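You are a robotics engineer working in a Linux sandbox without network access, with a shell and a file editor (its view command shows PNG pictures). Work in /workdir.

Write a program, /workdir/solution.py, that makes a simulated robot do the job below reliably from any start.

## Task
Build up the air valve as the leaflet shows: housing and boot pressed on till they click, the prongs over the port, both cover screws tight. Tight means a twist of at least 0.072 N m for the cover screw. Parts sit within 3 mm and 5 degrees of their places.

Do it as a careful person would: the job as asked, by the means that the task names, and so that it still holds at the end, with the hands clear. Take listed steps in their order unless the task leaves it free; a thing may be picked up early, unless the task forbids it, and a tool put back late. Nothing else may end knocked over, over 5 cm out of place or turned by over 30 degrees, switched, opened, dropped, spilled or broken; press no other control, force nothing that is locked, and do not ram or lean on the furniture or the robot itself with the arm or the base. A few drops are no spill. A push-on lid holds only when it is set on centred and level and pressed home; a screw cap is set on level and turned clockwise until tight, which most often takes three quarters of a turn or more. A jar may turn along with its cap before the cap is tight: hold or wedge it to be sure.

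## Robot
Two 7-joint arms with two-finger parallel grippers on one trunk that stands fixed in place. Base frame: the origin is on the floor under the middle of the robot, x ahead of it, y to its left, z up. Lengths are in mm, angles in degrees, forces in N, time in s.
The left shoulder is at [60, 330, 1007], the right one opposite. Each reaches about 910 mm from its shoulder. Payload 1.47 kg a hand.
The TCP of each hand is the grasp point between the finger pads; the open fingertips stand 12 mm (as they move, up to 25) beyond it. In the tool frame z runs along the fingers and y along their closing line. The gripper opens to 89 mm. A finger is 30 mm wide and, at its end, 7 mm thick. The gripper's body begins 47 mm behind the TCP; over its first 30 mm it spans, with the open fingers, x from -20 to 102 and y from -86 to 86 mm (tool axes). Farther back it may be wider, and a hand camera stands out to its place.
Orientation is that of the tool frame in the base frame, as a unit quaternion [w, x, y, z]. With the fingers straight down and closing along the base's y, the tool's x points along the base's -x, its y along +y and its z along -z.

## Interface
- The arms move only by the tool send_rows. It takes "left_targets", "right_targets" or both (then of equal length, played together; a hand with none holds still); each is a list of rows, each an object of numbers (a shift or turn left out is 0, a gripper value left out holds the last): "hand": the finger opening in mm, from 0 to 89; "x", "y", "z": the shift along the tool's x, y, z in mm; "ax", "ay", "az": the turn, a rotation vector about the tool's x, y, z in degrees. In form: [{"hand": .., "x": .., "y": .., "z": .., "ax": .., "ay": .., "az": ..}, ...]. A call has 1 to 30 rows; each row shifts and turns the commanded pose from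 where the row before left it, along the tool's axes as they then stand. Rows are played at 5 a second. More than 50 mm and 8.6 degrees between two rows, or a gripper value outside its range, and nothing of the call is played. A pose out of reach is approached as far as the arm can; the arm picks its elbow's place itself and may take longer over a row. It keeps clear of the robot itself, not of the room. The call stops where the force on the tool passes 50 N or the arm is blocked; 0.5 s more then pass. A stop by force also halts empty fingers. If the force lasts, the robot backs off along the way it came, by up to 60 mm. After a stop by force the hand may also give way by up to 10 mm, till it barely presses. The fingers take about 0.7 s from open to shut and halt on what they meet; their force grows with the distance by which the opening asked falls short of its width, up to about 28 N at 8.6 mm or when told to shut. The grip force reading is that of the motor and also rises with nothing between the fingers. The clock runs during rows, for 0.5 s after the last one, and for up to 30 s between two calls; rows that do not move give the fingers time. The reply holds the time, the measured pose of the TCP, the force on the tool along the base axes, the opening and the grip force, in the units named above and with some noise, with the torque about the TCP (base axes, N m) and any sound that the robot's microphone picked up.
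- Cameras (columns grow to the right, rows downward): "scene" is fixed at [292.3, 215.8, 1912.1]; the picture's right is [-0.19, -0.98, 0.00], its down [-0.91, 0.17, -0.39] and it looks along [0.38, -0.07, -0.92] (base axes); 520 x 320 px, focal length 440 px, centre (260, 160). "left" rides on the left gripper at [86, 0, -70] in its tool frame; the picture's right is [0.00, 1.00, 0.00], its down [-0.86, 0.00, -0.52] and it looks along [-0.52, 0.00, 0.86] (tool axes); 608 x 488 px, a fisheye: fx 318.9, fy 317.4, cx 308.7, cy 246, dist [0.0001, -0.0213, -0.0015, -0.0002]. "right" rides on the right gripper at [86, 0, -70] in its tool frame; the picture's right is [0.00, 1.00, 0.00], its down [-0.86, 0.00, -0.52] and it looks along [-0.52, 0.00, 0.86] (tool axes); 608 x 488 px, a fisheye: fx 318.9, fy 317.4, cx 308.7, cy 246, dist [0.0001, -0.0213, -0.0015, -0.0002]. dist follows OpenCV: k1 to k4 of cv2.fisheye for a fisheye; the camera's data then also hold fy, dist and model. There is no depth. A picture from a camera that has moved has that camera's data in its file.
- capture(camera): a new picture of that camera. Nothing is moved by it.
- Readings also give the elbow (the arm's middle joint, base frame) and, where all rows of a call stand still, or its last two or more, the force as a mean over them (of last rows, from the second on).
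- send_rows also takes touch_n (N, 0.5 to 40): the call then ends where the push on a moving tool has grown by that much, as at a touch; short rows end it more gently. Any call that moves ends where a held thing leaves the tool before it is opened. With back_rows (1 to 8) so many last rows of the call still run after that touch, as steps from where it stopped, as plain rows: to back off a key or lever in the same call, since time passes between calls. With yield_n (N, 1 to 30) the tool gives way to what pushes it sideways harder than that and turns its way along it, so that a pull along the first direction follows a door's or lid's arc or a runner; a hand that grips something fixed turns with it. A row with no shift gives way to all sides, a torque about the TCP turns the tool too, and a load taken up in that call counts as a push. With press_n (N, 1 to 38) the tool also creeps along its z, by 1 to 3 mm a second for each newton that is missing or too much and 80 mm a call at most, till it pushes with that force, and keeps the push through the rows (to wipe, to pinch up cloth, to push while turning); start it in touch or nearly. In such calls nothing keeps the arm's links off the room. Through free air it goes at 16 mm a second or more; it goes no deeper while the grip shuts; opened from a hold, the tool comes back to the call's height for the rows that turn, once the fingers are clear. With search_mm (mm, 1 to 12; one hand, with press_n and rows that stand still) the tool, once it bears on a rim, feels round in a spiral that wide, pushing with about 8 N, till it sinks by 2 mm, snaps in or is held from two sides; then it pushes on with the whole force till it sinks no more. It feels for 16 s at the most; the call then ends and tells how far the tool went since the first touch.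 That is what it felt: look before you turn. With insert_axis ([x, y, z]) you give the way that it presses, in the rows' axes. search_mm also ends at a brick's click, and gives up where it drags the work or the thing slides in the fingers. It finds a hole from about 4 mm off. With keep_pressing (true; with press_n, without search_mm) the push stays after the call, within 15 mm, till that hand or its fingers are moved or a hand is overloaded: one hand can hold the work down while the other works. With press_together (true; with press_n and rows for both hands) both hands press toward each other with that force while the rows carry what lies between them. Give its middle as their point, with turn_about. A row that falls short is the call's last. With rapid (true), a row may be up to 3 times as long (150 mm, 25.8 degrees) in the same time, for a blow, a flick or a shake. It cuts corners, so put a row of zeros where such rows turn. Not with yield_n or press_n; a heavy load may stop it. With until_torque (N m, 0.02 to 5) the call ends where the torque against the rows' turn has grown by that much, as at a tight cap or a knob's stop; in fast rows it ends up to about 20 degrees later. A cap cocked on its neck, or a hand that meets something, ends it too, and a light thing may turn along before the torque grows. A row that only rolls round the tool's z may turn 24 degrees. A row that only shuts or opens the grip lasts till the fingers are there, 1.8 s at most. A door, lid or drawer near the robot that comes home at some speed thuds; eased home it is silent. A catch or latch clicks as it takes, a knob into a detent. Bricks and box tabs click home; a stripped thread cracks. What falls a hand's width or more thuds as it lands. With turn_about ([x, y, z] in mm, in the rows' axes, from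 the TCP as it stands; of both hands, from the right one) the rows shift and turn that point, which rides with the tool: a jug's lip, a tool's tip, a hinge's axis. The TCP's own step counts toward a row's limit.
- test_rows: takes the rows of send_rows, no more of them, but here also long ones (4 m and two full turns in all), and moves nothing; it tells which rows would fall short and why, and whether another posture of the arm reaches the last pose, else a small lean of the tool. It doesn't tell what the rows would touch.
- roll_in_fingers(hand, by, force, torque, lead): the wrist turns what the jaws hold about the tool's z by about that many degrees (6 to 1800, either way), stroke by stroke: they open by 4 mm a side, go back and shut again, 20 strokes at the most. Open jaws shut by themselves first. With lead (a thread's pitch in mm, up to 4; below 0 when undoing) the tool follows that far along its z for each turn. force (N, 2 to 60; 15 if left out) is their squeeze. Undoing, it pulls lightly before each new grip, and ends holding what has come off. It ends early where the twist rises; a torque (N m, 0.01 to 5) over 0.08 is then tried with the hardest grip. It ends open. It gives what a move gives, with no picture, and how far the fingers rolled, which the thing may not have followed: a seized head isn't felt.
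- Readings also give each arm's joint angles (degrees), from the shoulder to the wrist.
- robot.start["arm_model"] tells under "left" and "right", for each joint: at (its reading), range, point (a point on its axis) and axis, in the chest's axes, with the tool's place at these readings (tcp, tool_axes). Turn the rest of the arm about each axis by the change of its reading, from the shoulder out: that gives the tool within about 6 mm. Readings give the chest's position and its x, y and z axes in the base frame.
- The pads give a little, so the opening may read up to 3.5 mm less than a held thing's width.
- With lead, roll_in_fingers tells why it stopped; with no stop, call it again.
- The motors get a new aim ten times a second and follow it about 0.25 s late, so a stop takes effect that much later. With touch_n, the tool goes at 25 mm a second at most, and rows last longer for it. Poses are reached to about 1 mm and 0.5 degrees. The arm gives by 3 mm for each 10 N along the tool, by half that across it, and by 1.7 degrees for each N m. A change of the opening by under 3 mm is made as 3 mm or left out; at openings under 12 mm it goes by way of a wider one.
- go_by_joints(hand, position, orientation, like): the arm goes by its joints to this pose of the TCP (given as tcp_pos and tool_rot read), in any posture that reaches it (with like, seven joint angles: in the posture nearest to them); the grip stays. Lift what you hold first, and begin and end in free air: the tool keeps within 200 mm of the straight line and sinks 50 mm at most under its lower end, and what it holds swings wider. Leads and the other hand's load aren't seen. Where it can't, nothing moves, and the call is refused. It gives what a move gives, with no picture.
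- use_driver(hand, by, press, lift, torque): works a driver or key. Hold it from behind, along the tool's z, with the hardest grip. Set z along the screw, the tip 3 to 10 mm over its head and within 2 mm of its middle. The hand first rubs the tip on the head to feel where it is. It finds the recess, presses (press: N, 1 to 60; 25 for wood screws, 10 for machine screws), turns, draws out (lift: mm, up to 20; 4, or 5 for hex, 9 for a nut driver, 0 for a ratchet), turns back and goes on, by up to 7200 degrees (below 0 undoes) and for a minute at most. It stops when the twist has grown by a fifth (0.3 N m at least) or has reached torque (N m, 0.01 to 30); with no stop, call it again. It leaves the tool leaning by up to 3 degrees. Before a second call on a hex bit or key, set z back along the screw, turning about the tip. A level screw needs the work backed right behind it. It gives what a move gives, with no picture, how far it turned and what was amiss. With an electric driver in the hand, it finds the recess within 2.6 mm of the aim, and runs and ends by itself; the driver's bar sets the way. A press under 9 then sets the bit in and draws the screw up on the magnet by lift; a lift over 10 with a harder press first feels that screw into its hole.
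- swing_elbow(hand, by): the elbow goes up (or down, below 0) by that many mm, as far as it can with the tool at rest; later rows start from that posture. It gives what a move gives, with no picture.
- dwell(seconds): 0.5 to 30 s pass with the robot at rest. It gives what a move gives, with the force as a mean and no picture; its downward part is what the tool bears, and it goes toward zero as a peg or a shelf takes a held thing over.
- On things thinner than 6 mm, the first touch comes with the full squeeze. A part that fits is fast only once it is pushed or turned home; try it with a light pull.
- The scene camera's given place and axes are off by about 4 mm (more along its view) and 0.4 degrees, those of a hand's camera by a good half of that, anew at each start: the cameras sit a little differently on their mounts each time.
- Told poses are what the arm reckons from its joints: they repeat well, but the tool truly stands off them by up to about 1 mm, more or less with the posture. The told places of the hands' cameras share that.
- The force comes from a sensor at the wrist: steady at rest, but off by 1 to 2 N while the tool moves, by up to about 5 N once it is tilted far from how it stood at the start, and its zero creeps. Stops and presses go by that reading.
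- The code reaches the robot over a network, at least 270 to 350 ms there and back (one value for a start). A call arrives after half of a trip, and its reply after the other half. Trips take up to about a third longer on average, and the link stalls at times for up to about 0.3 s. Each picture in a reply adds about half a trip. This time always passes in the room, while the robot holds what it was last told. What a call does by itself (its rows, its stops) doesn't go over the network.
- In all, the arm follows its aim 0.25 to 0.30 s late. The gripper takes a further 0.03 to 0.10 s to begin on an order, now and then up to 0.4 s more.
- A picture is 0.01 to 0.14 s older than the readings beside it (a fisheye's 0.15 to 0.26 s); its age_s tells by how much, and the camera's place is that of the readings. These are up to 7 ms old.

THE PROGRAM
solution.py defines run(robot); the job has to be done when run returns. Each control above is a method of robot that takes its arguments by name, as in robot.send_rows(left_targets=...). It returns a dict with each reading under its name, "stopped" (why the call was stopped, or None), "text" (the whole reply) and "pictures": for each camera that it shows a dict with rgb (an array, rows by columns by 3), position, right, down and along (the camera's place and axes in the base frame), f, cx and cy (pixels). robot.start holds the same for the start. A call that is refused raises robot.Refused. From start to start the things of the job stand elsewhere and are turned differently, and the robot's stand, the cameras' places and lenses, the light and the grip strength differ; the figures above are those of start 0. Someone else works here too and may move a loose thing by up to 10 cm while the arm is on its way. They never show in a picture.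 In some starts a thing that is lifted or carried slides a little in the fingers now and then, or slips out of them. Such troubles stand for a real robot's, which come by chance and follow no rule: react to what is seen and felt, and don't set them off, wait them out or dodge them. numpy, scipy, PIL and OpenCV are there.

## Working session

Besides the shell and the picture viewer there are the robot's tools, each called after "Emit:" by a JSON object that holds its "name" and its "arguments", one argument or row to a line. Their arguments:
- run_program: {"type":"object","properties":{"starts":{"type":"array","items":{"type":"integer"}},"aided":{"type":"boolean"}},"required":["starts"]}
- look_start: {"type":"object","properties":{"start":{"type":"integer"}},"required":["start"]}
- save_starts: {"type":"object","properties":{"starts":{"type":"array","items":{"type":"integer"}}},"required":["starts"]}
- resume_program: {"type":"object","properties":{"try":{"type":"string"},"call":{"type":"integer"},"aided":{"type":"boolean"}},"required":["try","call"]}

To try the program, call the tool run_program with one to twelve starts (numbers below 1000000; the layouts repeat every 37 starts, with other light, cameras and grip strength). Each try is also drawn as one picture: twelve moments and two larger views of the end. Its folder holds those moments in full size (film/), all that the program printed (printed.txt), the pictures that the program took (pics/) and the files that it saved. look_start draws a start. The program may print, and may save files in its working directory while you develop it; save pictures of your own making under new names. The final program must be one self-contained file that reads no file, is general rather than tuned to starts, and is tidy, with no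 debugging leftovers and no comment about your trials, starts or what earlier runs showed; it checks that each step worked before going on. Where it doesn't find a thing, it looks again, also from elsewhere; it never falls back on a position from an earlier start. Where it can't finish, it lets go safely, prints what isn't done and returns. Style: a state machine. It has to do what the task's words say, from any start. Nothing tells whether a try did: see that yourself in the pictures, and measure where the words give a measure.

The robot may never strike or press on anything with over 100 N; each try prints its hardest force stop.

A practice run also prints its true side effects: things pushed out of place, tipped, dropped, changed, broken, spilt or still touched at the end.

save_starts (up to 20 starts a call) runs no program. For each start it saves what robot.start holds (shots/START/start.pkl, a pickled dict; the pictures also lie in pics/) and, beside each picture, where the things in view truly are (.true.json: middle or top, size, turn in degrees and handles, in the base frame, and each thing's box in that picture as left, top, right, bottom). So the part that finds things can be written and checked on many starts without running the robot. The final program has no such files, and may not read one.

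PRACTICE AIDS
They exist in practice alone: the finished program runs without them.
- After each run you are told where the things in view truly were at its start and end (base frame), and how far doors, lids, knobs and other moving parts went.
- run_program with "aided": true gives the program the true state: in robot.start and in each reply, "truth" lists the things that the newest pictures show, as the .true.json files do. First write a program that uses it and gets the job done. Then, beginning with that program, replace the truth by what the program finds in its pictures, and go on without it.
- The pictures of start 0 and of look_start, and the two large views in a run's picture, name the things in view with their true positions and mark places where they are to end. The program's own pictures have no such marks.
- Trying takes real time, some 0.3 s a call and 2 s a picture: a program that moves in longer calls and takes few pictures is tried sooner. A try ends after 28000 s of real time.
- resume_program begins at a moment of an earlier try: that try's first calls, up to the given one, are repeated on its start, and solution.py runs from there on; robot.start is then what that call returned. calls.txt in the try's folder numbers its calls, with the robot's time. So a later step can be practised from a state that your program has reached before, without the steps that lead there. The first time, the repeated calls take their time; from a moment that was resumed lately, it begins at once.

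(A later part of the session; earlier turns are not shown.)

Emit:
{"name": "run_program", "arguments": {
  "starts": [15,16,17,18,19,20,21,22,23,24,25],
  "aided": true
}}

```text
start 15: the program ran to its end; ended at 117 s after 61 calls; force stops 0; side effects: none; picture: runs/034_start15/film.png
truly, at the start (base frame, mm): inlet spring middle [566.0, 230.0, 752.0], turned 90.0 degrees; inlet poppet middle [633.0, 242.0, 770.0], turned -90.0 degrees; fibre gasket middle [640.0, 445.0, 761.0], turned -90.0 degrees; piston spring middle [633.0, 513.0, 758.0], turned 43.0 degrees; valve piston middle [738.0, 456.0, 775.0], turned 37.0 degrees; rubber buffer middle [757.0, -122.0, 759.0], turned -90.0 degrees; thrust ring middle [757.0, -188.0, 762.0], turned -90.0 degrees; top cover middle [743.0, -20.0, 767.0], turned -90.0 degrees; plunger middle [695.0, -122.0, 771.0], turned -90.0 degrees; piston housing middle [737.0, 295.0, 780.0], turned -90.0 degrees; dust boot middle [709.0, -264.0, 750.0], turned -43.0 degrees
truly, at the end (base frame, mm): inlet spring middle [566.0, 230.0, 752.0], turned 90.0 degrees; inlet poppet middle [633.0, 242.0, 770.0], turned -90.0 degrees; fibre gasket middle [640.0, 445.0, 761.0], turned -90.0 degrees; piston spring middle [633.0, 513.0, 758.0], turned 43.0 degrees; valve piston middle [738.0, 456.0, 775.0], turned 37.0 degrees; rubber buffer middle [757.0, -122.0, 759.0], turned -90.0 degrees; thrust ring middle [757.0, -188.0, 762.0], turned -90.0 degrees; top cover middle [743.0, -20.0, 767.0], turned -90.0 degrees; plunger middle [695.0, -122.0, 771.0], turned -90.0 degrees; piston housing middle [737.0, 295.0, 780.0], turned -90.0 degrees; cover screw middle [845.0, -106.0, 743.0], turned -82.0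 degrees; cover screw middle [843.0, -66.0, 743.0], turned 1.0 degrees; dust boot middle [709.0, -264.0, 750.0], turned -43.0 degrees; cross screwdriver middle [620.0, -95.0, 767.0], turned -90.0 degrees; mounted air valve middle [693.0, 130.0, 802.0], turned -90.0 degrees; valve board middle [695.0, 130.0, 752.0], turned -90.0 degrees

start 16: the program ran to its end; ended at 120 s after 61 calls; force stops 0; side effects: none; picture: runs/034_start16/film.png
truly, at the start (base frame, mm): inlet spring middle [583.0, 312.0, 755.0], turned 168.0 degrees; inlet poppet middle [548.0, -118.0, 770.0], turned 118.0 degrees; fibre gasket middle [590.0, 245.0, 761.0], turned -90.0 degrees; piston spring middle [499.0, 29.0, 754.0], turned 89.0 degrees; valve piston middle [781.0, 258.0, 763.0], turned -169.0 degrees; rubber buffer middle [633.0, -401.0, 759.0], turned 108.0 degrees; thrust ring middle [707.0, -388.0, 762.0], turned -90.0 degrees; top cover middle [729.0, -262.0, 767.0], turned 167.0 degrees; plunger middle [645.0, -322.0, 771.0], turned -90.0 degrees; piston housing middle [741.0, 126.0, 780.0], turned 97.0 degrees; cover screw middle [519.0, -174.0, 743.0], turned -155.0 degrees; cover screw middle [505.0, -108.0, 743.0], turned 63.0 degrees; dust boot middle [562.0, -442.0, 757.0], turned -60.0 degrees; mounted air valve middle [643.0, -70.0, 802.0], turned -90.0 degrees; valve board middle [645.0, -70.0, 752.0], turned -90.0 degrees; cross screwdriver middle [570.0, -295.0, 767.0], turned -90.0 degrees
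truly, at the end (base frame, mm): inlet spring middle [583.0, 312.0, 755.0], turned 168.0 degrees; inlet poppet middle [548.0, -118.0, 770.0], turned 118.0 degrees; fibre gasket middle [590.0, 245.0, 761.0], turned -90.0 degrees; piston spring middle [499.0, 29.0, 754.0], turned 89.0 degrees; valve piston middle [781.0, 258.0, 763.0], turned -169.0 degrees; rubber buffer middle [633.0, -401.0, 759.0], turned 108.0 degrees; thrust ring middle [707.0, -388.0, 762.0], turned -90.0 degrees; top cover middle [729.0, -262.0, 767.0], turned 167.0 degrees; plunger middle [645.0, -322.0, 771.0], turned -90.0 degrees; piston housing middle [741.0, 126.0, 780.0], turned 97.0 degrees; cover screw middle [519.0, -174.0, 743.0], turned -155.0 degrees; cover screw middle [505.0, -108.0, 743.0], turned 63.0 degrees; dust boot middle [562.0, -442.0, 757.0], turned -60.0 degrees; cross screwdriver middle [570.0, -295.0, 767.0], turned -90.0 degrees; mounted air valve middle [643.0, -70.0, 802.0], turned -90.0 degrees; valve board middle [645.0, -70.0, 752.0], turned -90.0 degrees

start 17: the program ran to its end; ended at 119 s after 61 calls; force stops 0; side effects: none; picture: runs/034_start17/film.png
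truly, at the start (base frame, mm): inlet spring middle [726.0, 106.0, 755.0], turned -166.0 degrees; inlet poppet middle [533.0, 92.0, 770.0], turned -90.0 degrees; fibre gasket middle [540.0, 295.0, 761.0], turned -90.0 degrees; piston spring middle [736.0, 274.0, 758.0], turned -36.0 degrees; valve piston middle [495.0, 177.0, 775.0], turned -113.0 degrees; rubber buffer middle [657.0, -272.0, 759.0], turned -90.0 degrees; thrust ring middle [657.0, -338.0, 762.0], turned -90.0 degrees; top cover middle [643.0, -170.0, 767.0], turned -90.0 degrees; plunger middle [595.0, -272.0, 771.0], turned -90.0 degrees; piston housing middle [637.0, 145.0, 780.0], turned -90.0 degrees; dust boot middle [532.0, -407.0, 750.0], turned 180.0 degrees; cross screwdriver middle [520.0, -245.0, 767.0], turned -90.0 degrees; mounted air valve middle [593.0, -20.0, 802.0], turned -90.0 degrees; valve board middle [595.0, -20.0, 752.0], turned -90.0 degrees
truly, at the end (base frame, mm): inlet spring middle [726.0, 106.0, 755.0], turned -166.0 degrees; inlet poppet middle [533.0, 92.0, 770.0], turned -90.0 degrees; fibre gasket middle [540.0, 295.0, 761.0], turned -90.0 degrees; piston spring middle [736.0, 274.0, 758.0], turned -36.0 degrees; valve piston middle [495.0, 177.0, 775.0], turned -113.0 degrees; rubber buffer middle [657.0, -272.0, 759.0], turned -90.0 degrees; thrust ring middle [657.0, -338.0, 762.0], turned -90.0 degrees; top cover middle [643.0, -170.0, 767.0], turned -90.0 degrees; plunger middle [595.0, -272.0, 771.0], turned -90.0 degrees; piston housing middle [637.0, 145.0, 780.0], turned -90.0 degrees; cover screw middle [714.0, -251.0, 743.0], turned 92.0 degrees; cover screw middle [725.0, -158.0, 743.0], turned 4.0 degrees; dust boot middle [532.0, -407.0,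 750.0], turned 180.0 degrees; cross screwdriver middle [520.0, -245.0, 767.0], turned -90.0 degrees; mounted air valve middle [593.0, -20.0, 802.0], turned -90.0 degrees; valve board middle [595.0, -20.0, 752.0], turned -90.0 degrees

start 18: the program ran to its end; ended at 120 s after 61 calls; force stops 0; side effects: none; picture: runs/034_start18/film.png
truly, at the start (base frame, mm): inlet spring middle [657.0, 413.0, 755.0], turned -44.0 degrees; inlet poppet middle [564.0, 166.0, 770.0], turned -18.0 degrees; fibre gasket middle [590.0, 345.0, 761.0], turned -90.0 degrees; piston spring middle [798.0, 307.0, 758.0], turned -107.0 degrees; valve piston middle [754.0, 402.0, 763.0], turned 151.0 degrees; rubber buffer middle [707.0, -222.0, 759.0], turned -90.0 degrees; thrust ring middle [707.0, -288.0, 762.0], turned -90.0 degrees; top cover middle [693.0, -120.0, 767.0], turned -90.0 degrees; plunger middle [645.0, -222.0, 771.0], turned -90.0 degrees; piston housing middle [687.0, 195.0, 780.0], turned -90.0 degrees; dust boot middle [643.0, -317.0, 762.0], turned -163.0 degrees; cross screwdriver middle [570.0, -195.0, 767.0], turned -90.0 degrees; mounted air valve middle [643.0, 30.0, 802.0], turned -90.0 degrees; valve board middle [645.0, 30.0, 752.0], turned -90.0 degrees
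truly, at the end (base frame, mm): inlet spring middle [657.0, 413.0, 755.0], turned -44.0 degrees; inlet poppet middle [564.0, 166.0, 770.0], turned -18.0 degrees; fibre gasket middle [590.0, 345.0, 761.0], turned -90.0 degrees; piston spring middle [798.0, 307.0, 758.0], turned -107.0 degrees; valve piston middle [754.0, 402.0, 763.0], turned 151.0 degrees; rubber buffer middle [707.0, -222.0, 759.0], turned -90.0 degrees; thrust ring middle [707.0, -288.0, 762.0], turned -90.0 degrees; top cover middle [693.0, -120.0, 767.0], turned -90.0 degrees; plunger middle [645.0, -222.0, 771.0], turned -90.0 degrees; piston housing middle [687.0, 195.0, 780.0], turned -90.0 degrees; cover screw middle [724.0, 54.0, 755.0], turned 85.0 degrees; cover screw middle [776.0, -159.0, 744.0], turned -134.0 degrees; dust boot middle [643.0, -317.0, 762.0], turned -163.0 degrees; cross screwdriver middle [570.0, -195.0, 767.0], turned -90.0 degrees; mounted air valve middle [643.0, 30.0, 802.0], turned -90.0 degrees; valve board middle [645.0, 30.0, 752.0], turned -90.0 degrees

start 19: the program ran to its end; ended at 116 s after 61 calls; force stops 0; side effects: none; picture: runs/034_start19/film.png
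truly, at the start (base frame, mm): inlet spring middle [408.0, 153.0, 752.0], turned 90.0 degrees; inlet poppet middle [454.0, -32.0, 770.0], turned 85.0 degrees; fibre gasket middle [490.0, 245.0, 761.0], turned -90.0 degrees; piston spring middle [503.0, 319.0, 758.0], turned 22.0 degrees; valve piston middle [647.0, 311.0, 763.0], turned -139.0 degrees; rubber buffer middle [607.0, -322.0, 759.0], turned -90.0 degrees; thrust ring middle [607.0, -388.0, 762.0], turned -90.0 degrees; top cover middle [592.0, -220.0, 767.0], turned -90.0 degrees; plunger middle [545.0, -322.0, 771.0], turned -90.0 degrees; piston housing middle [552.0, 97.0, 780.0], turned -120.0 degrees; dust boot middle [478.0, -440.0, 758.0], turned 136.0 degrees; mounted air valve middle [543.0, -70.0, 802.0], turned -90.0 degrees; cross screwdriver middle [470.0, -295.0, 767.0], turned -90.0 degrees; valve board middle [545.0, -70.0, 752.0], turned -90.0 degrees
truly, at the end (base frame, mm): inlet spring middle [408.0, 153.0, 752.0], turned 90.0 degrees; inlet poppet middle [454.0, -32.0, 770.0], turned 85.0 degrees; fibre gasket middle [490.0, 245.0, 761.0], turned -90.0 degrees; piston spring middle [503.0, 319.0, 758.0], turned 22.0 degrees; valve piston middle [647.0, 311.0, 763.0], turned -139.0 degrees; rubber buffer middle [607.0, -322.0, 759.0], turned -90.0 degrees; thrust ring middle [607.0, -388.0, 762.0], turned -90.0 degrees; top cover middle [592.0, -220.0, 767.0], turned -90.0 degrees; plunger middle [545.0, -322.0, 771.0], turned -90.0 degrees; piston housing middle [552.0, 97.0, 780.0], turned -120.0 degrees; cover screw middle [643.0, -25.0, 755.0], turned 17.0 degrees; cover screw middle [636.0, -97.0, 755.0], turned -6.0 degrees; dust boot middle [478.0, -440.0, 758.0],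 turned 136.0 degrees; cross screwdriver middle [470.0, -295.0, 767.0], turned -90.0 degrees; mounted air valve middle [543.0, -70.0, 802.0], turned -90.0 degrees; valve board middle [545.0, -70.0, 752.0], turned -90.0 degrees

start 20: the program ran to its end; ended at 116 s after 61 calls; force stops 0; side effects: none; picture: runs/034_start20/film.png
truly, at the start (base frame, mm): inlet spring middle [690.0, 157.0, 755.0], turned 11.0 degrees; inlet poppet middle [442.0, 103.0, 770.0], turned -88.0 degrees; fibre gasket middle [490.0, 345.0, 761.0], turned -90.0 degrees; piston spring middle [411.0, 215.0, 754.0], turned -89.0 degrees; valve piston middle [580.0, 425.0, 763.0], turned -42.0 degrees; rubber buffer middle [607.0, -222.0, 759.0], turned -90.0 degrees; thrust ring middle [607.0, -288.0, 762.0], turned -90.0 degrees; top cover middle [593.0, -120.0, 767.0], turned -90.0 degrees; plunger middle [545.0, -222.0, 771.0], turned -90.0 degrees; piston housing middle [587.0, 195.0, 780.0], turned -90.0 degrees; cover screw middle [682.0, -247.0, 743.0], turned -2.0 degrees; dust boot middle [556.0, -378.0, 750.0], turned 80.0 degrees; cross screwdriver middle [470.0, -195.0, 767.0], turned -90.0 degrees; mounted air valve middle [543.0, 30.0, 802.0], turned -90.0 degrees; valve board middle [545.0, 30.0, 752.0], turned -90.0 degrees
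truly, at the end (base frame, mm): inlet spring middle [690.0, 157.0, 755.0], turned 11.0 degrees; inlet poppet middle [442.0, 103.0, 770.0], turned -88.0 degrees; fibre gasket middle [490.0, 345.0, 761.0], turned -90.0 degrees; piston spring middle [411.0, 215.0, 754.0], turned -89.0 degrees; valve piston middle [580.0, 425.0, 763.0], turned -42.0 degrees; rubber buffer middle [607.0, -222.0, 759.0], turned -90.0 degrees; thrust ring middle [607.0, -288.0, 762.0], turned -90.0 degrees; top cover middle [593.0, -120.0, 767.0], turned -90.0 degrees; plunger middle [545.0, -222.0, 771.0], turned -90.0 degrees; piston housing middle [587.0, 195.0, 780.0], turned -90.0 degrees; cover screw middle [682.0, -247.0, 743.0], turned -2.0 degrees; cover screw middle [629.0, 104.0, 755.0], turned 117.0 degrees; dust boot middle [556.0, -378.0, 750.0], turned 80.0 degrees; cross screwdriver middle [470.0, -195.0, 767.0], turned -90.0 degrees; mounted air valve middle [543.0, 30.0, 802.0], turned -90.0 degrees; valve board middle [545.0, 30.0, 752.0], turned -90.0 degrees

start 21: the program ran to its end; ended at 120 s after 61 calls; force stops 0; side effects: none; picture: runs/034_start21/film.png
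truly, at the start (base frame, mm): inlet spring middle [507.0, 331.0, 752.0], turned -87.0 degrees; inlet poppet middle [544.0, 39.0, 770.0], turned -9.0 degrees; fibre gasket middle [590.0, 295.0, 761.0], turned -90.0 degrees; piston spring middle [589.0, 357.0, 758.0], turned -93.0 degrees; valve piston middle [690.0, 328.0, 775.0], turned 132.0 degrees; rubber buffer middle [707.0, -272.0, 759.0], turned -90.0 degrees; thrust ring middle [707.0, -338.0, 762.0], turned -90.0 degrees; top cover middle [693.0, -170.0, 767.0], turned -90.0 degrees; plunger middle [645.0, -272.0, 771.0], turned -90.0 degrees; piston housing middle [551.0, 168.0, 781.0], turned -146.0 degrees; cover screw middle [515.0, -164.0, 743.0], turned -178.0 degrees; dust boot middle [637.0, -410.0, 750.0], turned 176.0 degrees; mounted air valve middle [643.0, -20.0, 802.0], turned -90.0 degrees
truly, at the end (base frame, mm): inlet spring middle [507.0, 331.0, 752.0], turned -87.0 degrees; inlet poppet middle [544.0, 39.0, 770.0], turned -9.0 degrees; fibre gasket middle [590.0, 295.0, 761.0], turned -90.0 degrees; piston spring middle [589.0, 357.0, 758.0], turned -93.0 degrees; valve piston middle [690.0, 328.0, 775.0], turned 132.0 degrees; rubber buffer middle [707.0, -272.0, 759.0], turned -90.0 degrees; thrust ring middle [707.0, -338.0, 762.0], turned -90.0 degrees; top cover middle [693.0, -170.0, 767.0], turned -90.0 degrees; plunger middle [645.0, -272.0, 771.0], turned -90.0 degrees; piston housing middle [551.0, 168.0, 781.0], turned -146.0 degrees; cover screw middle [802.0, -254.0, 744.0], turned 22.0 degrees; cover screw middle [515.0, -164.0, 743.0], turned -178.0 degrees; dust boot middle [637.0, -410.0, 750.0], turned 176.0 degrees; cross screwdriver middle [570.0, -245.0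, 767.0], turned -90.0 degrees; mounted air valve middle [643.0, -20.0, 802.0], turned -90.0 degrees; valve board middle [645.0, -20.0, 752.0], turned -90.0 degrees

start 22: the program ran to its end; ended at 117 s after 61 calls; force stops 0; side effects: none; picture: runs/034_start22/film.png
truly, at the start (base frame, mm): inlet spring middle [792.0, 342.0, 755.0], turned 53.0 degrees; inlet poppet middle [583.0, 142.0, 770.0], turned -90.0 degrees; fibre gasket middle [590.0, 345.0, 761.0], turned -90.0 degrees; piston spring middle [583.0, 426.0, 758.0], turned -93.0 degrees; valve piston middle [684.0, 411.0, 764.0], turned 32.0 degrees; rubber buffer middle [707.0, -222.0, 759.0], turned -90.0 degrees; thrust ring middle [707.0, -288.0, 762.0], turned -90.0 degrees; top cover middle [693.0, -120.0, 767.0], turned -90.0 degrees; plunger middle [645.0, -222.0, 771.0], turned -90.0 degrees; piston housing middle [687.0, 195.0, 780.0], turned -90.0 degrees; cover screw middle [731.0, 19.0, 755.0], turned 59.0 degrees; dust boot middle [690.0, -366.0, 750.0], turned -35.0 degrees; mounted air valve middle [643.0, 30.0, 802.0], turned -90.0 degrees; valve board middle [645.0, 30.0, 752.0], turned -90.0 degrees
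truly, at the end (base frame, mm): inlet spring middle [792.0, 342.0, 755.0], turned 53.0 degrees; inlet poppet middle [583.0, 142.0, 770.0], turned -90.0 degrees; fibre gasket middle [590.0, 345.0, 761.0], turned -90.0 degrees; piston spring middle [583.0, 426.0, 758.0], turned -93.0 degrees; valve piston middle [684.0, 411.0, 764.0], turned 32.0 degrees; rubber buffer middle [707.0, -222.0, 759.0], turned -90.0 degrees; thrust ring middle [707.0, -288.0, 762.0], turned -90.0 degrees; top cover middle [693.0, -120.0, 767.0], turned -90.0 degrees; plunger middle [645.0, -222.0, 771.0], turned -90.0 degrees; piston housing middle [687.0, 195.0, 780.0], turned -90.0 degrees; cover screw middle [783.0, -262.0, 743.0], turned -90.0 degrees; cover screw middle [731.0, 19.0, 755.0], turned 59.0 degrees; dust boot middle [690.0, -366.0, 750.0], turned -35.0 degrees; cross screwdriver middle [570.0, -195.0, 767.0], turned -90.0 degrees; mounted air valve middle [643.0, 30.0, 802.0], turned -90.0 degrees; valve board middle [645.0, 30.0, 752.0], turned -90.0 degrees

start 23: the program ran to its end; ended at 120 s after 61 calls; force stops 0; side effects: none; picture: runs/034_start23/film.png
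truly, at the start (base frame, mm): inlet spring middle [563.0, 277.0, 752.0], turned 87.0 degrees; inlet poppet middle [633.0, 192.0, 770.0], turned -90.0 degrees; fibre gasket middle [640.0, 395.0, 761.0], turned -90.0 degrees; piston spring middle [826.0, 227.0, 758.0], turned 50.0 degrees; valve piston middle [774.0, 378.0, 775.0], turned -156.0 degrees; rubber buffer middle [700.0, -313.0, 747.0], turned -116.0 degrees; thrust ring middle [757.0, -238.0, 762.0], turned -90.0 degrees; top cover middle [742.0, -70.0, 767.0], turned -90.0 degrees; plunger middle [695.0, -172.0, 771.0], turned -90.0 degrees; piston housing middle [737.0, 245.0, 780.0], turned -90.0 degrees; cover screw middle [656.0, -19.0, 755.0], turned 151.0 degrees; dust boot middle [672.0, -257.0, 762.0], turned -78.0 degrees; mounted air valve middle [693.0, 80.0, 802.0], turned -90.0 degrees
truly, at the end (base frame, mm): inlet spring middle [563.0, 277.0, 752.0], turned 87.0 degrees; inlet poppet middle [633.0, 192.0, 770.0], turned -90.0 degrees; fibre gasket middle [640.0, 395.0, 761.0], turned -90.0 degrees; piston spring middle [826.0, 227.0, 758.0], turned 50.0 degrees; valve piston middle [774.0, 378.0, 775.0], turned -156.0 degrees; rubber buffer middle [700.0, -313.0, 747.0], turned -116.0 degrees; thrust ring middle [757.0, -238.0, 762.0], turned -90.0 degrees; top cover middle [742.0, -70.0, 767.0], turned -90.0 degrees; plunger middle [695.0, -172.0, 771.0], turned -90.0 degrees; piston housing middle [737.0, 245.0, 780.0], turned -90.0 degrees; cover screw middle [656.0, -19.0, 755.0], turned 151.0 degrees; cover screw middle [826.0, -224.0, 743.0], turned -120.0 degrees; dust boot middle [672.0, -257.0, 762.0], turned -78.0 degrees; cross screwdriver middle [620.0, -145.0, 767.0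], turned -90.0 degrees; mounted air valve middle [693.0, 80.0, 802.0], turned -90.0 degrees; valve board middle [695.0, 80.0, 752.0], turned -90.0 degrees

start 24: the program ran to its end; ended at 115 s after 61 calls; force stops 0; side effects: none; picture: runs/034_start24/film.png
truly, at the start (base frame, mm): inlet spring middle [555.0, 306.0, 767.0], turned 73.0 degrees; inlet poppet middle [533.0, 242.0, 770.0], turned -90.0 degrees; fibre gasket middle [540.0, 445.0, 761.0], turned -90.0 degrees; piston spring middle [564.0, 382.0, 770.0], turned 13.0 degrees; valve piston middle [670.0, 469.0, 775.0], turned -26.0 degrees; rubber buffer middle [603.0, -187.0, 759.0], turned -12.0 degrees; thrust ring middle [657.0, -188.0, 762.0], turned -90.0 degrees; top cover middle [643.0, -20.0, 767.0], turned -90.0 degrees; plunger middle [595.0, -122.0, 771.0], turned -90.0 degrees; piston housing middle [674.0, 294.0, 780.0], turned -128.0 degrees; cover screw middle [448.0, -2.0, 744.0], turned -158.0 degrees; dust boot middle [611.0, -267.0, 750.0], turned 21.0 degrees; cross screwdriver middle [520.0, -95.0, 767.0], turned -90.0 degrees; mounted air valve middle [593.0, 130.0, 802.0], turned -90.0 degrees; valve board middle [595.0, 130.0, 752.0], turned -90.0 degrees
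truly, at the end (base frame, mm): inlet spring middle [555.0, 306.0, 767.0], turned 73.0 degrees; inlet poppet middle [533.0, 242.0, 770.0], turned -90.0 degrees; fibre gasket middle [540.0, 445.0, 761.0], turned -90.0 degrees; piston spring middle [564.0, 382.0, 770.0], turned 13.0 degrees; valve piston middle [670.0, 469.0, 775.0], turned -26.0 degrees; rubber buffer middle [603.0, -187.0, 759.0], turned -12.0 degrees; thrust ring middle [657.0, -188.0, 762.0], turned -90.0 degrees; top cover middle [643.0, -20.0, 767.0], turned -90.0 degrees; plunger middle [595.0, -122.0, 771.0], turned -90.0 degrees; piston housing middle [674.0, 294.0, 780.0], turned -128.0 degrees; cover screw middle [448.0, -2.0, 744.0], turned -158.0 degrees; cover screw middle [742.0, 41.0, 743.0], turned -75.0 degrees; dust boot middle [611.0, -267.0, 750.0], turned 21.0 degrees; cross screwdriver middle [520.0, -95.0, 767.0], turned -90.0 degrees; mounted air valve middle [593.0, 130.0, 802.0], turned -90.0 degrees; valve board middle [595.0, 130.0, 752.0], turned -90.0 degrees

start 25: the program ran to its end; ended at 126 s after 61 calls; force stops 0; side effects: none; picture: runs/034_start25/film.png
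truly, at the start (base frame, mm): inlet spring middle [582.0, 367.0, 755.0], turned 178.0 degrees; inlet poppet middle [639.0, 115.0, 770.0], turned 103.0 degrees; fibre gasket middle [640.0, 295.0, 761.0], turned -90.0 degrees; piston spring middle [728.0, 382.0, 754.0], turned -175.0 degrees; valve piston middle [745.0, 280.0, 775.0], turned -90.0 degrees; rubber buffer middle [757.0, -272.0, 759.0], turned -90.0 degrees; thrust ring middle [757.0, -338.0, 762.0], turned -90.0 degrees; top cover middle [743.0, -170.0, 767.0], turned -90.0 degrees; plunger middle [695.0, -272.0, 771.0], turned -90.0 degrees; piston housing middle [759.0, 175.0, 780.0], turned 8.0 degrees; dust boot middle [672.0, -394.0, 756.0], turned 169.0 degrees
truly, at the end (base frame, mm): inlet spring middle [582.0, 367.0, 755.0], turned 178.0 degrees; inlet poppet middle [639.0, 115.0, 770.0], turned 103.0 degrees; fibre gasket middle [640.0, 295.0, 761.0], turned -90.0 degrees; piston spring middle [728.0, 382.0, 754.0], turned -175.0 degrees; valve piston middle [745.0, 280.0, 775.0], turned -90.0 degrees; rubber buffer middle [757.0, -272.0, 759.0], turned -90.0 degrees; thrust ring middle [757.0, -338.0, 762.0], turned -90.0 degrees; top cover middle [743.0, -170.0, 767.0], turned -90.0 degrees; plunger middle [695.0, -272.0, 771.0], turned -90.0 degrees; piston housing middle [759.0, 175.0, 780.0], turned 8.0 degrees; cover screw middle [834.0, -222.0, 744.0], turned -167.0 degrees; cover screw middle [837.0, -299.0, 743.0], turned -52.0 degrees; dust boot middle [672.0, -394.0, 756.0], turned 169.0 degrees; cross screwdriver middle [620.0, -245.0, 767.0], turned -90.0 degrees; mounted air valve middle [693.0, -20.0, 802.0], turned -90.0 degrees; valve board middle [695.0, -20.0,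 752.0], turned -90.0 degrees
```

Emit:
{"name": "run_program", "arguments": {
  "starts": [26,27,28,29,30,31,32,33,34,36],
  "aided": true
}}

```text
start 26: the program ran to its end; ended at 112 s after 61 calls; force stops 0; side effects: none; picture: runs/035_start26/film.png
truly, at the start (base frame, mm): inlet spring middle [721.0, 173.0, 755.0], turned -157.0 degrees; inlet poppet middle [500.0, 51.0, 770.0], turned -46.0 degrees; fibre gasket middle [540.0, 245.0, 761.0], turned -90.0 degrees; piston spring middle [453.0, 157.0, 754.0], turned -87.0 degrees; valve piston middle [688.0, 270.0, 775.0], turned 62.0 degrees; rubber buffer middle [657.0, -322.0, 759.0], turned -90.0 degrees; thrust ring middle [657.0, -388.0, 762.0], turned -90.0 degrees; top cover middle [638.0, -223.0, 767.0], turned -16.0 degrees; plunger middle [595.0, -322.0, 771.0], turned -90.0 degrees; piston housing middle [637.0, 95.0, 780.0], turned -90.0 degrees; cover screw middle [453.0, -106.0, 743.0], turned -106.0 degrees; cover screw middle [461.0, -65.0, 743.0], turned -142.0 degrees; dust boot middle [621.0, -466.0, 750.0], turned 166.0 degrees; cross screwdriver middle [520.0, -295.0, 767.0], turned -90.0 degrees; mounted air valve middle [593.0, -70.0, 802.0], turned -90.0 degrees; valve board middle [595.0, -70.0, 752.0], turned -90.0 degrees
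truly, at the end (base frame, mm): inlet spring middle [721.0, 173.0, 755.0], turned -157.0 degrees; inlet poppet middle [500.0, 51.0, 770.0], turned -46.0 degrees; fibre gasket middle [540.0, 245.0, 761.0], turned -90.0 degrees; piston spring middle [453.0, 157.0, 754.0], turned -87.0 degrees; valve piston middle [688.0, 270.0, 775.0], turned 62.0 degrees; rubber buffer middle [657.0, -322.0, 759.0], turned -90.0 degrees; thrust ring middle [657.0, -388.0, 762.0], turned -90.0 degrees; top cover middle [638.0, -223.0, 767.0], turned -16.0 degrees; plunger middle [595.0, -322.0, 771.0], turned -90.0 degrees; piston housing middle [637.0, 95.0, 780.0], turned -90.0 degrees; cover screw middle [453.0, -106.0, 743.0], turned -106.0 degrees; cover screw middle [461.0, -65.0, 743.0], turned -142.0 degrees; dust boot middle [621.0, -466.0, 750.0], turned 166.0 degrees; cross screwdriver middle [520.0, -295.0, 767.0], turned -90.0 degrees; mounted air valve middle [593.0, -70.0, 802.0], turned -90.0 degrees; valve board middle [595.0, -70.0, 752.0], turned -90.0 degrees

start 27: the program ran to its end; ended at 123 s after 61 calls; force stops 0; side effects: none; picture: runs/035_start27/film.png
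truly, at the start (base frame, mm): inlet spring middle [608.0, 163.0, 767.0], turned 114.0 degrees; inlet poppet middle [603.0, 82.0, 770.0], turned 1.0 degrees; fibre gasket middle [640.0, 295.0, 761.0], turned -90.0 degrees; piston spring middle [757.0, 252.0, 770.0], turned 14.0 degrees; valve piston middle [836.0, 278.0, 763.0], turned -74.0 degrees; rubber buffer middle [757.0, -272.0, 759.0], turned -90.0 degrees; thrust ring middle [757.0, -338.0, 762.0], turned -90.0 degrees; top cover middle [743.0, -170.0, 767.0], turned -90.0 degrees; plunger middle [695.0, -272.0, 771.0], turned -90.0 degrees; piston housing middle [737.0, 145.0, 780.0], turned -90.0 degrees; dust boot middle [623.0, -410.0, 750.0], turned 0.0 degrees; cross screwdriver middle [620.0, -245.0, 767.0], turned -90.0 degrees; mounted air valve middle [693.0, -20.0, 802.0], turned -90.0 degrees; valve board middle [695.0, -20.0, 752.0], turned -90.0 degrees
truly, at the end (base frame, mm): inlet spring middle [608.0, 163.0, 767.0], turned 114.0 degrees; inlet poppet middle [603.0, 82.0, 770.0], turned 1.0 degrees; fibre gasket middle [640.0, 295.0, 761.0], turned -90.0 degrees; piston spring middle [757.0, 252.0, 770.0], turned 14.0 degrees; valve piston middle [836.0, 278.0, 763.0], turned -74.0 degrees; rubber buffer middle [757.0, -272.0, 759.0], turned -90.0 degrees; thrust ring middle [757.0, -338.0, 762.0], turned -90.0 degrees; top cover middle [743.0, -170.0, 767.0], turned -90.0 degrees; plunger middle [695.0, -272.0, 771.0], turned -90.0 degrees; piston housing middle [737.0, 145.0, 780.0], turned -90.0 degrees; cover screw middle [833.0, -246.0, 744.0], turned 150.0 degrees; cover screw middle [778.0, -7.0, 756.0], turned -99.0 degrees; dust boot middle [623.0, -410.0, 750.0], turned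 0.0 degrees; cross screwdriver middle [620.0, -245.0, 767.0], turned -90.0 degrees; mounted air valve middle [693.0, -20.0, 802.0], turned -90.0 degrees; valve board middle [695.0, -20.0, 752.0], turned -90.0 degrees

start 28: the program ran to its end; ended at 118 s after 61 calls; force stops 0; side effects: none; picture: runs/035_start28/film.png
truly, at the start (base frame, mm): inlet spring middle [850.0, 353.0, 755.0], turned -132.0 degrees; inlet poppet middle [608.0, 97.0, 770.0], turned 0.0 degrees; fibre gasket middle [640.0, 395.0, 761.0], turned -90.0 degrees; piston spring middle [589.0, 459.0, 758.0], turned 71.0 degrees; valve piston middle [758.0, 455.0, 763.0], turned 40.0 degrees; rubber buffer middle [700.0, -224.0, 759.0], turned -39.0 degrees; thrust ring middle [757.0, -238.0, 762.0], turned -90.0 degrees; top cover middle [743.0, -70.0, 767.0], turned -90.0 degrees; plunger middle [695.0, -172.0, 771.0], turned -90.0 degrees; piston housing middle [737.0, 245.0, 780.0], turned -90.0 degrees; cover screw middle [579.0, -45.0, 743.0], turned -68.0 degrees; dust boot middle [651.0, -304.0, 750.0], turned -151.0 degrees; mounted air valve middle [693.0, 80.0, 802.0], turned -90.0 degrees
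truly, at the end (base frame, mm): inlet spring middle [850.0, 353.0, 755.0], turned -132.0 degrees; inlet poppet middle [608.0, 97.0, 770.0], turned 0.0 degrees; fibre gasket middle [640.0, 395.0, 761.0], turned -90.0 degrees; piston spring middle [589.0, 459.0, 758.0], turned 71.0 degrees; valve piston middle [758.0, 455.0, 763.0], turned 40.0 degrees; rubber buffer middle [700.0, -224.0, 759.0], turned -39.0 degrees; thrust ring middle [757.0, -238.0, 762.0], turned -90.0 degrees; top cover middle [743.0, -70.0, 767.0], turned -90.0 degrees; plunger middle [695.0, -172.0, 771.0], turned -90.0 degrees; piston housing middle [737.0, 245.0, 780.0], turned -90.0 degrees; cover screw middle [847.0, -86.0, 743.0], turned -35.0 degrees; cover screw middle [579.0, -45.0, 743.0], turned -68.0 degrees; dust boot middle [651.0, -304.0, 750.0], turned -151.0 degrees; cross screwdriver middle [620.0, -145.0, 767.0], turned -90.0 degrees; mounted air valve middle [693.0, 80.0, 802.0], turned -90.0 degrees; valve board middle [695.0, 80.0, 752.0], turned -90.0 degrees

start 29: the program ran to its end; ended at 118 s after 61 calls; force stops 0; side effects: none; picture: runs/035_start29/film.png
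truly, at the start (base frame, mm): inlet spring middle [645.0, 428.0, 755.0], turned 75.0 degrees; inlet poppet middle [559.0, 160.0, 770.0], turned 54.0 degrees; fibre gasket middle [590.0, 345.0, 761.0], turned -90.0 degrees; piston spring middle [781.0, 353.0, 758.0], turned -177.0 degrees; valve piston middle [586.0, 249.0, 775.0], turned -89.0 degrees; rubber buffer middle [707.0, -222.0, 759.0], turned -90.0 degrees; thrust ring middle [707.0, -288.0, 762.0], turned -90.0 degrees; top cover middle [693.0, -120.0, 767.0], turned -90.0 degrees; plunger middle [645.0, -222.0, 771.0], turned -90.0 degrees; piston housing middle [687.0, 195.0, 780.0], turned -90.0 degrees; cover screw middle [521.0, -8.0, 743.0], turned 94.0 degrees; dust boot middle [618.0, -341.0, 757.0], turned 178.0 degrees; cross screwdriver middle [570.0, -195.0, 767.0], turned -90.0 degrees; mounted air valve middle [643.0, 30.0, 802.0], turned -90.0 degrees; valve board middle [645.0, 30.0, 752.0], turned -90.0 degrees
truly, at the end (base frame, mm): inlet spring middle [645.0, 428.0, 755.0], turned 75.0 degrees; inlet poppet middle [559.0, 160.0, 770.0], turned 54.0 degrees; fibre gasket middle [590.0, 345.0, 761.0], turned -90.0 degrees; piston spring middle [781.0, 353.0, 758.0], turned -177.0 degrees; valve piston middle [586.0, 249.0, 775.0], turned -89.0 degrees; rubber buffer middle [707.0, -222.0, 759.0], turned -90.0 degrees; thrust ring middle [707.0, -288.0, 762.0], turned -90.0 degrees; top cover middle [693.0, -120.0, 767.0], turned -90.0 degrees; plunger middle [645.0, -222.0, 771.0], turned -90.0 degrees; piston housing middle [687.0, 195.0, 780.0], turned -90.0 degrees; cover screw middle [781.0, -159.0, 744.0], turned -171.0 degrees; cover screw middle [521.0, -8.0, 743.0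], turned 94.0 degrees; dust boot middle [618.0, -341.0, 757.0], turned 178.0 degrees; cross screwdriver middle [570.0, -195.0, 767.0], turned -90.0 degrees; mounted air valve middle [643.0, 30.0, 802.0], turned -90.0 degrees; valve board middle [645.0, 30.0, 752.0], turned -90.0 degrees

start 30: the program ran to its end; ended at 124 s after 61 calls; force stops 0; side effects: none; picture: runs/035_start30/film.png
truly, at the start (base frame, mm): inlet spring middle [776.0, 359.0, 752.0], turned -54.0 degrees; inlet poppet middle [583.0, 92.0, 770.0], turned -90.0 degrees; fibre gasket middle [590.0, 295.0, 761.0], turned -90.0 degrees; piston spring middle [544.0, 151.0, 770.0], turned -175.0 degrees; valve piston middle [670.0, 379.0, 763.0], turned -8.0 degrees; rubber buffer middle [707.0, -272.0, 759.0], turned -90.0 degrees; thrust ring middle [707.0, -338.0, 762.0], turned -90.0 degrees; top cover middle [693.0, -170.0, 767.0], turned -90.0 degrees; plunger middle [645.0, -272.0, 771.0], turned -90.0 degrees; piston housing middle [687.0, 145.0, 780.0], turned -90.0 degrees; dust boot middle [593.0, -398.0, 750.0], turned 1.0 degrees; cross screwdriver middle [570.0, -245.0, 767.0], turned -90.0 degrees; mounted air valve middle [643.0, -20.0, 802.0], turned -90.0 degrees; valve board middle [645.0, -20.0, 752.0], turned -90.0 degrees
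truly, at the end (base frame, mm): inlet spring middle [776.0, 359.0, 752.0], turned -54.0 degrees; inlet poppet middle [583.0, 92.0, 770.0], turned -90.0 degrees; fibre gasket middle [590.0, 295.0, 761.0], turned -90.0 degrees; piston spring middle [544.0, 151.0, 770.0], turned -175.0 degrees; valve piston middle [670.0, 379.0, 763.0], turned -8.0 degrees; rubber buffer middle [707.0, -272.0, 759.0], turned -90.0 degrees; thrust ring middle [707.0, -338.0, 762.0], turned -90.0 degrees; top cover middle [693.0, -170.0, 767.0], turned -90.0 degrees; plunger middle [645.0, -272.0, 771.0], turned -90.0 degrees; piston housing middle [687.0, 145.0, 780.0], turned -90.0 degrees; cover screw middle [735.0, -27.0, 755.0], turned -15.0 degrees; cover screw middle [791.0, -385.0, 743.0], turned -109.0 degrees; dust boot middle [593.0, -398.0, 750.0], turned 1.0 degrees; cross screwdriver middle [570.0, -245.0, 767.0], turned -90.0 degrees; mounted air valve middle [643.0, -20.0, 802.0], turned -90.0 degrees; valve board middle [645.0, -20.0, 752.0], turned -90.0 degrees

start 31: the program ran to its end; ended at 115 s after 61 calls; force stops 0; side effects: none; picture: runs/035_start31/film.png
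truly, at the start (base frame, mm): inlet spring middle [551.0, 367.0, 755.0], turned -163.0 degrees; inlet poppet middle [503.0, 121.0, 770.0], turned -2.0 degrees; fibre gasket middle [540.0, 295.0, 761.0], turned -90.0 degrees; piston spring middle [551.0, 197.0, 770.0], turned -31.0 degrees; valve piston middle [699.0, 305.0, 775.0], turned -150.0 degrees; rubber buffer middle [672.0, -268.0, 759.0], turned -168.0 degrees; thrust ring middle [657.0, -338.0, 762.0], turned -90.0 degrees; top cover middle [712.0, -2.0, 765.0], turned -90.0 degrees; plunger middle [595.0, -272.0, 771.0], turned -90.0 degrees; piston housing middle [688.0, 146.0, 780.0], turned 69.0 degrees; cover screw middle [443.0, -35.0, 743.0], turned -148.0 degrees; cover screw middle [454.0, -114.0, 743.0], turned -163.0 degrees; dust boot middle [528.0, -405.0, 750.0], turned -108.0 degrees; cross screwdriver middle [520.0, -245.0, 767.0], turned -90.0 degrees; mounted air valve middle [593.0, -20.0, 802.0], turned -90.0 degrees
truly, at the end (base frame, mm): inlet spring middle [551.0, 367.0, 755.0], turned -163.0 degrees; inlet poppet middle [503.0, 121.0, 770.0], turned -2.0 degrees; fibre gasket middle [540.0, 295.0, 761.0], turned -90.0 degrees; piston spring middle [551.0, 197.0, 770.0], turned -31.0 degrees; valve piston middle [699.0, 305.0, 775.0], turned -150.0 degrees; rubber buffer middle [672.0, -268.0, 759.0], turned -168.0 degrees; thrust ring middle [657.0, -338.0, 762.0], turned -90.0 degrees; top cover middle [712.0, -2.0, 765.0], turned -90.0 degrees; plunger middle [595.0, -272.0, 771.0], turned -90.0 degrees; piston housing middle [688.0, 146.0, 780.0], turned 69.0 degrees; cover screw middle [443.0, -35.0, 743.0], turned -148.0 degrees; cover screw middle [454.0, -114.0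, 743.0], turned -163.0 degrees; dust boot middle [528.0, -405.0, 750.0], turned -108.0 degrees; cross screwdriver middle [520.0, -245.0, 767.0], turned -90.0 degrees; mounted air valve middle [593.0, -20.0, 802.0], turned -90.0 degrees; valve board middle [595.0, -20.0, 752.0], turned -90.0 degrees

start 32: the program ran to its end; ended at 123 s after 61 calls; force stops 0; side effects: none; picture: runs/035_start32/film.png
truly, at the start (base frame, mm): inlet spring middle [774.0, 247.0, 767.0], turned -115.0 degrees; inlet poppet middle [633.0, 92.0, 770.0], turned -90.0 degrees; fibre gasket middle [640.0, 295.0, 761.0], turned -90.0 degrees; piston spring middle [705.0, 363.0, 758.0], turned -82.0 degrees; valve piston middle [840.0, 249.0, 763.0], turned -179.0 degrees; rubber buffer middle [736.0, -269.0, 759.0], turned 10.0 degrees; thrust ring middle [757.0, -338.0, 762.0], turned -90.0 degrees; top cover middle [743.0, -170.0, 767.0], turned -90.0 degrees; plunger middle [695.0, -272.0, 771.0], turned -90.0 degrees; piston housing middle [737.0, 145.0, 780.0], turned -90.0 degrees; cover screw middle [578.0, -87.0, 749.0], turned 180.0 degrees; dust boot middle [682.0, -366.0, 762.0], turned -2.0 degrees; cross screwdriver middle [620.0, -245.0, 767.0], turned -90.0 degrees; mounted air valve middle [693.0, -20.0, 802.0], turned -90.0 degrees
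truly, at the end (base frame, mm): inlet spring middle [774.0, 247.0, 767.0], turned -115.0 degrees; inlet poppet middle [633.0, 92.0, 770.0], turned -90.0 degrees; fibre gasket middle [640.0, 295.0, 761.0], turned -90.0 degrees; piston spring middle [705.0, 363.0, 758.0], turned -82.0 degrees; valve piston middle [840.0, 249.0, 763.0], turned -179.0 degrees; rubber buffer middle [736.0, -269.0, 759.0], turned 10.0 degrees; thrust ring middle [757.0, -338.0, 762.0], turned -90.0 degrees; top cover middle [743.0, -170.0, 767.0], turned -90.0 degrees; plunger middle [695.0, -272.0, 771.0], turned -90.0 degrees; piston housing middle [737.0, 145.0, 780.0], turned -90.0 degrees; cover screw middle [773.0, -35.0, 756.0], turned -76.0 degrees; cover screw middle [578.0, -87.0, 749.0], turned 180.0 degrees; dust boot middle [682.0, -366.0, 762.0], turned -2.0 degrees; cross screwdriver middle [620.0, -245.0, 767.0], turned -90.0 degrees; mounted air valve middle [693.0, -20.0, 802.0], turned -90.0 degrees; valve board middle [695.0, -20.0, 752.0], turned -90.0 degrees

start 33: the program ran to its end; ended at 122 s after 61 calls; force stops 0; side effects: none; picture: runs/035_start33/film.png
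truly, at the start (base frame, mm): inlet spring middle [472.0, 425.0, 755.0], turned -84.0 degrees; inlet poppet middle [443.0, 135.0, 770.0], turned 30.0 degrees; fibre gasket middle [490.0, 345.0, 761.0], turned -90.0 degrees; piston spring middle [675.0, 164.0, 758.0], turned 78.0 degrees; valve piston middle [592.0, 383.0, 775.0], turned -53.0 degrees; rubber buffer middle [561.0, -368.0, 747.0], turned 163.0 degrees; thrust ring middle [607.0, -288.0, 762.0], turned -90.0 degrees; top cover middle [593.0, -120.0, 767.0], turned -90.0 degrees; plunger middle [545.0, -222.0, 771.0], turned -90.0 degrees; piston housing middle [587.0, 195.0, 780.0], turned -90.0 degrees; dust boot middle [525.0, -304.0, 762.0], turned 56.0 degrees; mounted air valve middle [543.0, 30.0, 802.0], turned -90.0 degrees; valve board middle [545.0, 30.0, 752.0], turned -90.0 degrees; cross screwdriver middle [470.0, -195.0, 767.0], turned -90.0 degrees
truly, at the end (base frame, mm): inlet spring middle [472.0, 425.0, 755.0], turned -84.0 degrees; inlet poppet middle [443.0, 135.0, 770.0], turned 30.0 degrees; fibre gasket middle [490.0, 345.0, 761.0], turned -90.0 degrees; piston spring middle [675.0, 164.0, 758.0], turned 78.0 degrees; valve piston middle [592.0, 383.0, 775.0], turned -53.0 degrees; rubber buffer middle [561.0, -368.0, 747.0], turned 163.0 degrees; thrust ring middle [607.0, -288.0, 762.0], turned -90.0 degrees; top cover middle [593.0, -120.0, 767.0], turned -90.0 degrees; plunger middle [545.0, -222.0, 771.0], turned -90.0 degrees; piston housing middle [587.0, 195.0, 780.0], turned -90.0 degrees; cover screw middle [673.0, 82.0, 744.0], turned 73.0 degrees; cover screw middle [682.0, -173.0, 744.0], turned 161.0 degrees; dust boot middle [525.0, -304.0, 762.0], turned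 56.0 degrees; cross screwdriver middle [470.0, -195.0, 767.0], turned -90.0 degrees; mounted air valve middle [543.0, 30.0, 802.0], turned -90.0 degrees; valve board middle [545.0, 30.0, 752.0], turned -90.0 degrees

start 34: the program ran to its end; ended at 122 s after 61 calls; force stops 0; side effects: none; picture: runs/035_start34/film.png
truly, at the start (base frame, mm): inlet spring middle [561.0, 327.0, 755.0], turned -139.0 degrees; inlet poppet middle [583.0, 42.0, 770.0], turned -90.0 degrees; fibre gasket middle [590.0, 245.0, 761.0], turned -90.0 degrees; piston spring middle [748.0, 305.0, 758.0], turned 19.0 degrees; valve piston middle [695.0, 230.0, 775.0], turned -90.0 degrees; rubber buffer middle [707.0, -322.0, 759.0], turned -90.0 degrees; thrust ring middle [707.0, -388.0, 762.0], turned -90.0 degrees; top cover middle [693.0, -220.0, 767.0], turned -90.0 degrees; plunger middle [645.0, -322.0, 771.0], turned -90.0 degrees; piston housing middle [687.0, 95.0, 780.0], turned -90.0 degrees; dust boot middle [668.0, -445.0, 756.0], turned -70.0 degrees
truly, at the end (base frame, mm): inlet spring middle [561.0, 327.0, 755.0], turned -139.0 degrees; inlet poppet middle [583.0, 42.0, 770.0], turned -90.0 degrees; fibre gasket middle [590.0, 245.0, 761.0], turned -90.0 degrees; piston spring middle [748.0, 305.0, 758.0], turned 19.0 degrees; valve piston middle [695.0, 230.0, 775.0], turned -90.0 degrees; rubber buffer middle [707.0, -322.0, 759.0], turned -90.0 degrees; thrust ring middle [707.0, -388.0, 762.0], turned -90.0 degrees; top cover middle [693.0, -220.0, 767.0], turned -90.0 degrees; plunger middle [645.0, -322.0, 771.0], turned -90.0 degrees; piston housing middle [687.0, 95.0, 780.0], turned -90.0 degrees; cover screw middle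 [558.0, -131.0, 755.0], turned 147.0 degrees; cover screw middle [782.0, -118.0, 743.0], turned 140.0 degrees; dust boot middle [668.0, -445.0, 756.0], turned -70.0 degrees; cross screwdriver middle [570.0, -295.0, 767.0], turned -90.0 degrees; mounted air valve middle [643.0, -70.0, 802.0], turned -90.0 degrees; valve board middle [645.0, -70.0, 752.0], turned -90.0 degrees

start 36: the program ran to its end; ended at 117 s after 61 calls; force stops 0; side effects: none; picture: runs/035_start36/film.png
truly, at the start (base frame, mm): inlet spring middle [654.0, 449.0, 767.0], turned 4.0 degrees; inlet poppet middle [583.0, 242.0, 770.0], turned -90.0 degrees; fibre gasket middle [590.0, 445.0, 761.0], turned -90.0 degrees; piston spring middle [558.0, 375.0, 770.0], turned 67.0 degrees; valve piston middle [679.0, 514.0, 763.0], turned 77.0 degrees; rubber buffer middle [625.0, -195.0, 759.0], turned 86.0 degrees; thrust ring middle [707.0, -188.0, 762.0], turned -90.0 degrees; top cover middle [716.0, -28.0, 767.0], turned 176.0 degrees; plunger middle [645.0, -122.0, 771.0], turned -90.0 degrees; piston housing middle [687.0, 295.0, 780.0], turned -90.0 degrees; cover screw middle [610.0, 36.0, 756.0], turned 103.0 degrees; dust boot middle [611.0, -248.0, 750.0], turned 45.0 degrees; mounted air valve middle [643.0, 130.0, 802.0], turned -90.0 degrees; valve board middle [645.0, 130.0, 752.0], turned -90.0 degrees; cross screwdriver middle [570.0, -95.0, 767.0], turned -90.0 degrees
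truly, at the end (base frame, mm): inlet spring middle [654.0, 449.0, 767.0], turned 4.0 degrees; inlet poppet middle [583.0, 242.0, 770.0], turned -90.0 degrees; fibre gasket middle [590.0, 445.0, 761.0], turned -90.0 degrees; piston spring middle [558.0, 375.0, 770.0], turned 67.0 degrees; valve piston middle [679.0, 514.0, 763.0], turned 77.0 degrees; rubber buffer middle [625.0, -195.0, 759.0], turned 86.0 degrees; thrust ring middle [707.0, -188.0, 762.0], turned -90.0 degrees; top cover middle [716.0, -28.0, 767.0], turned 176.0 degrees; plunger middle [645.0, -122.0, 771.0], turned -90.0 degrees; piston housing middle [687.0, 295.0, 780.0], turned -90.0 degrees; cover screw middle [773.0, -148.0, 743.0], turned -58.0 degrees; cover screw middle [610.0, 36.0, 756.0], turned 103.0 degrees; dust boot middle [611.0, -248.0, 750.0], turned 45.0 degrees; cross screwdriver middle [570.0, -95.0, 767.0], turned -90.0 degrees; mounted air valve middle [643.0, 130.0, 802.0], turned -90.0 degrees; valve board middle [645.0, 130.0, 752.0], turned -90.0 degrees
```

```bash
cd /workdir
grep -h calibrate runs/03[345]_*/log.txt | awk '{print $NF}' | sort | tr '\n' ' '
```

```text
0.57 0.57 0.58 0.59 0.59 0.59 0.6 0.6 0.61 0.61 0.63 0.64 0.65 0.65 0.65 0.65 0.65 0.65 0.65 0.66 0.66 0.66 0.67 0.67 0.67 0.67 0.67 0.68 0.71 0.71 0.71 0.71 0.75 
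```

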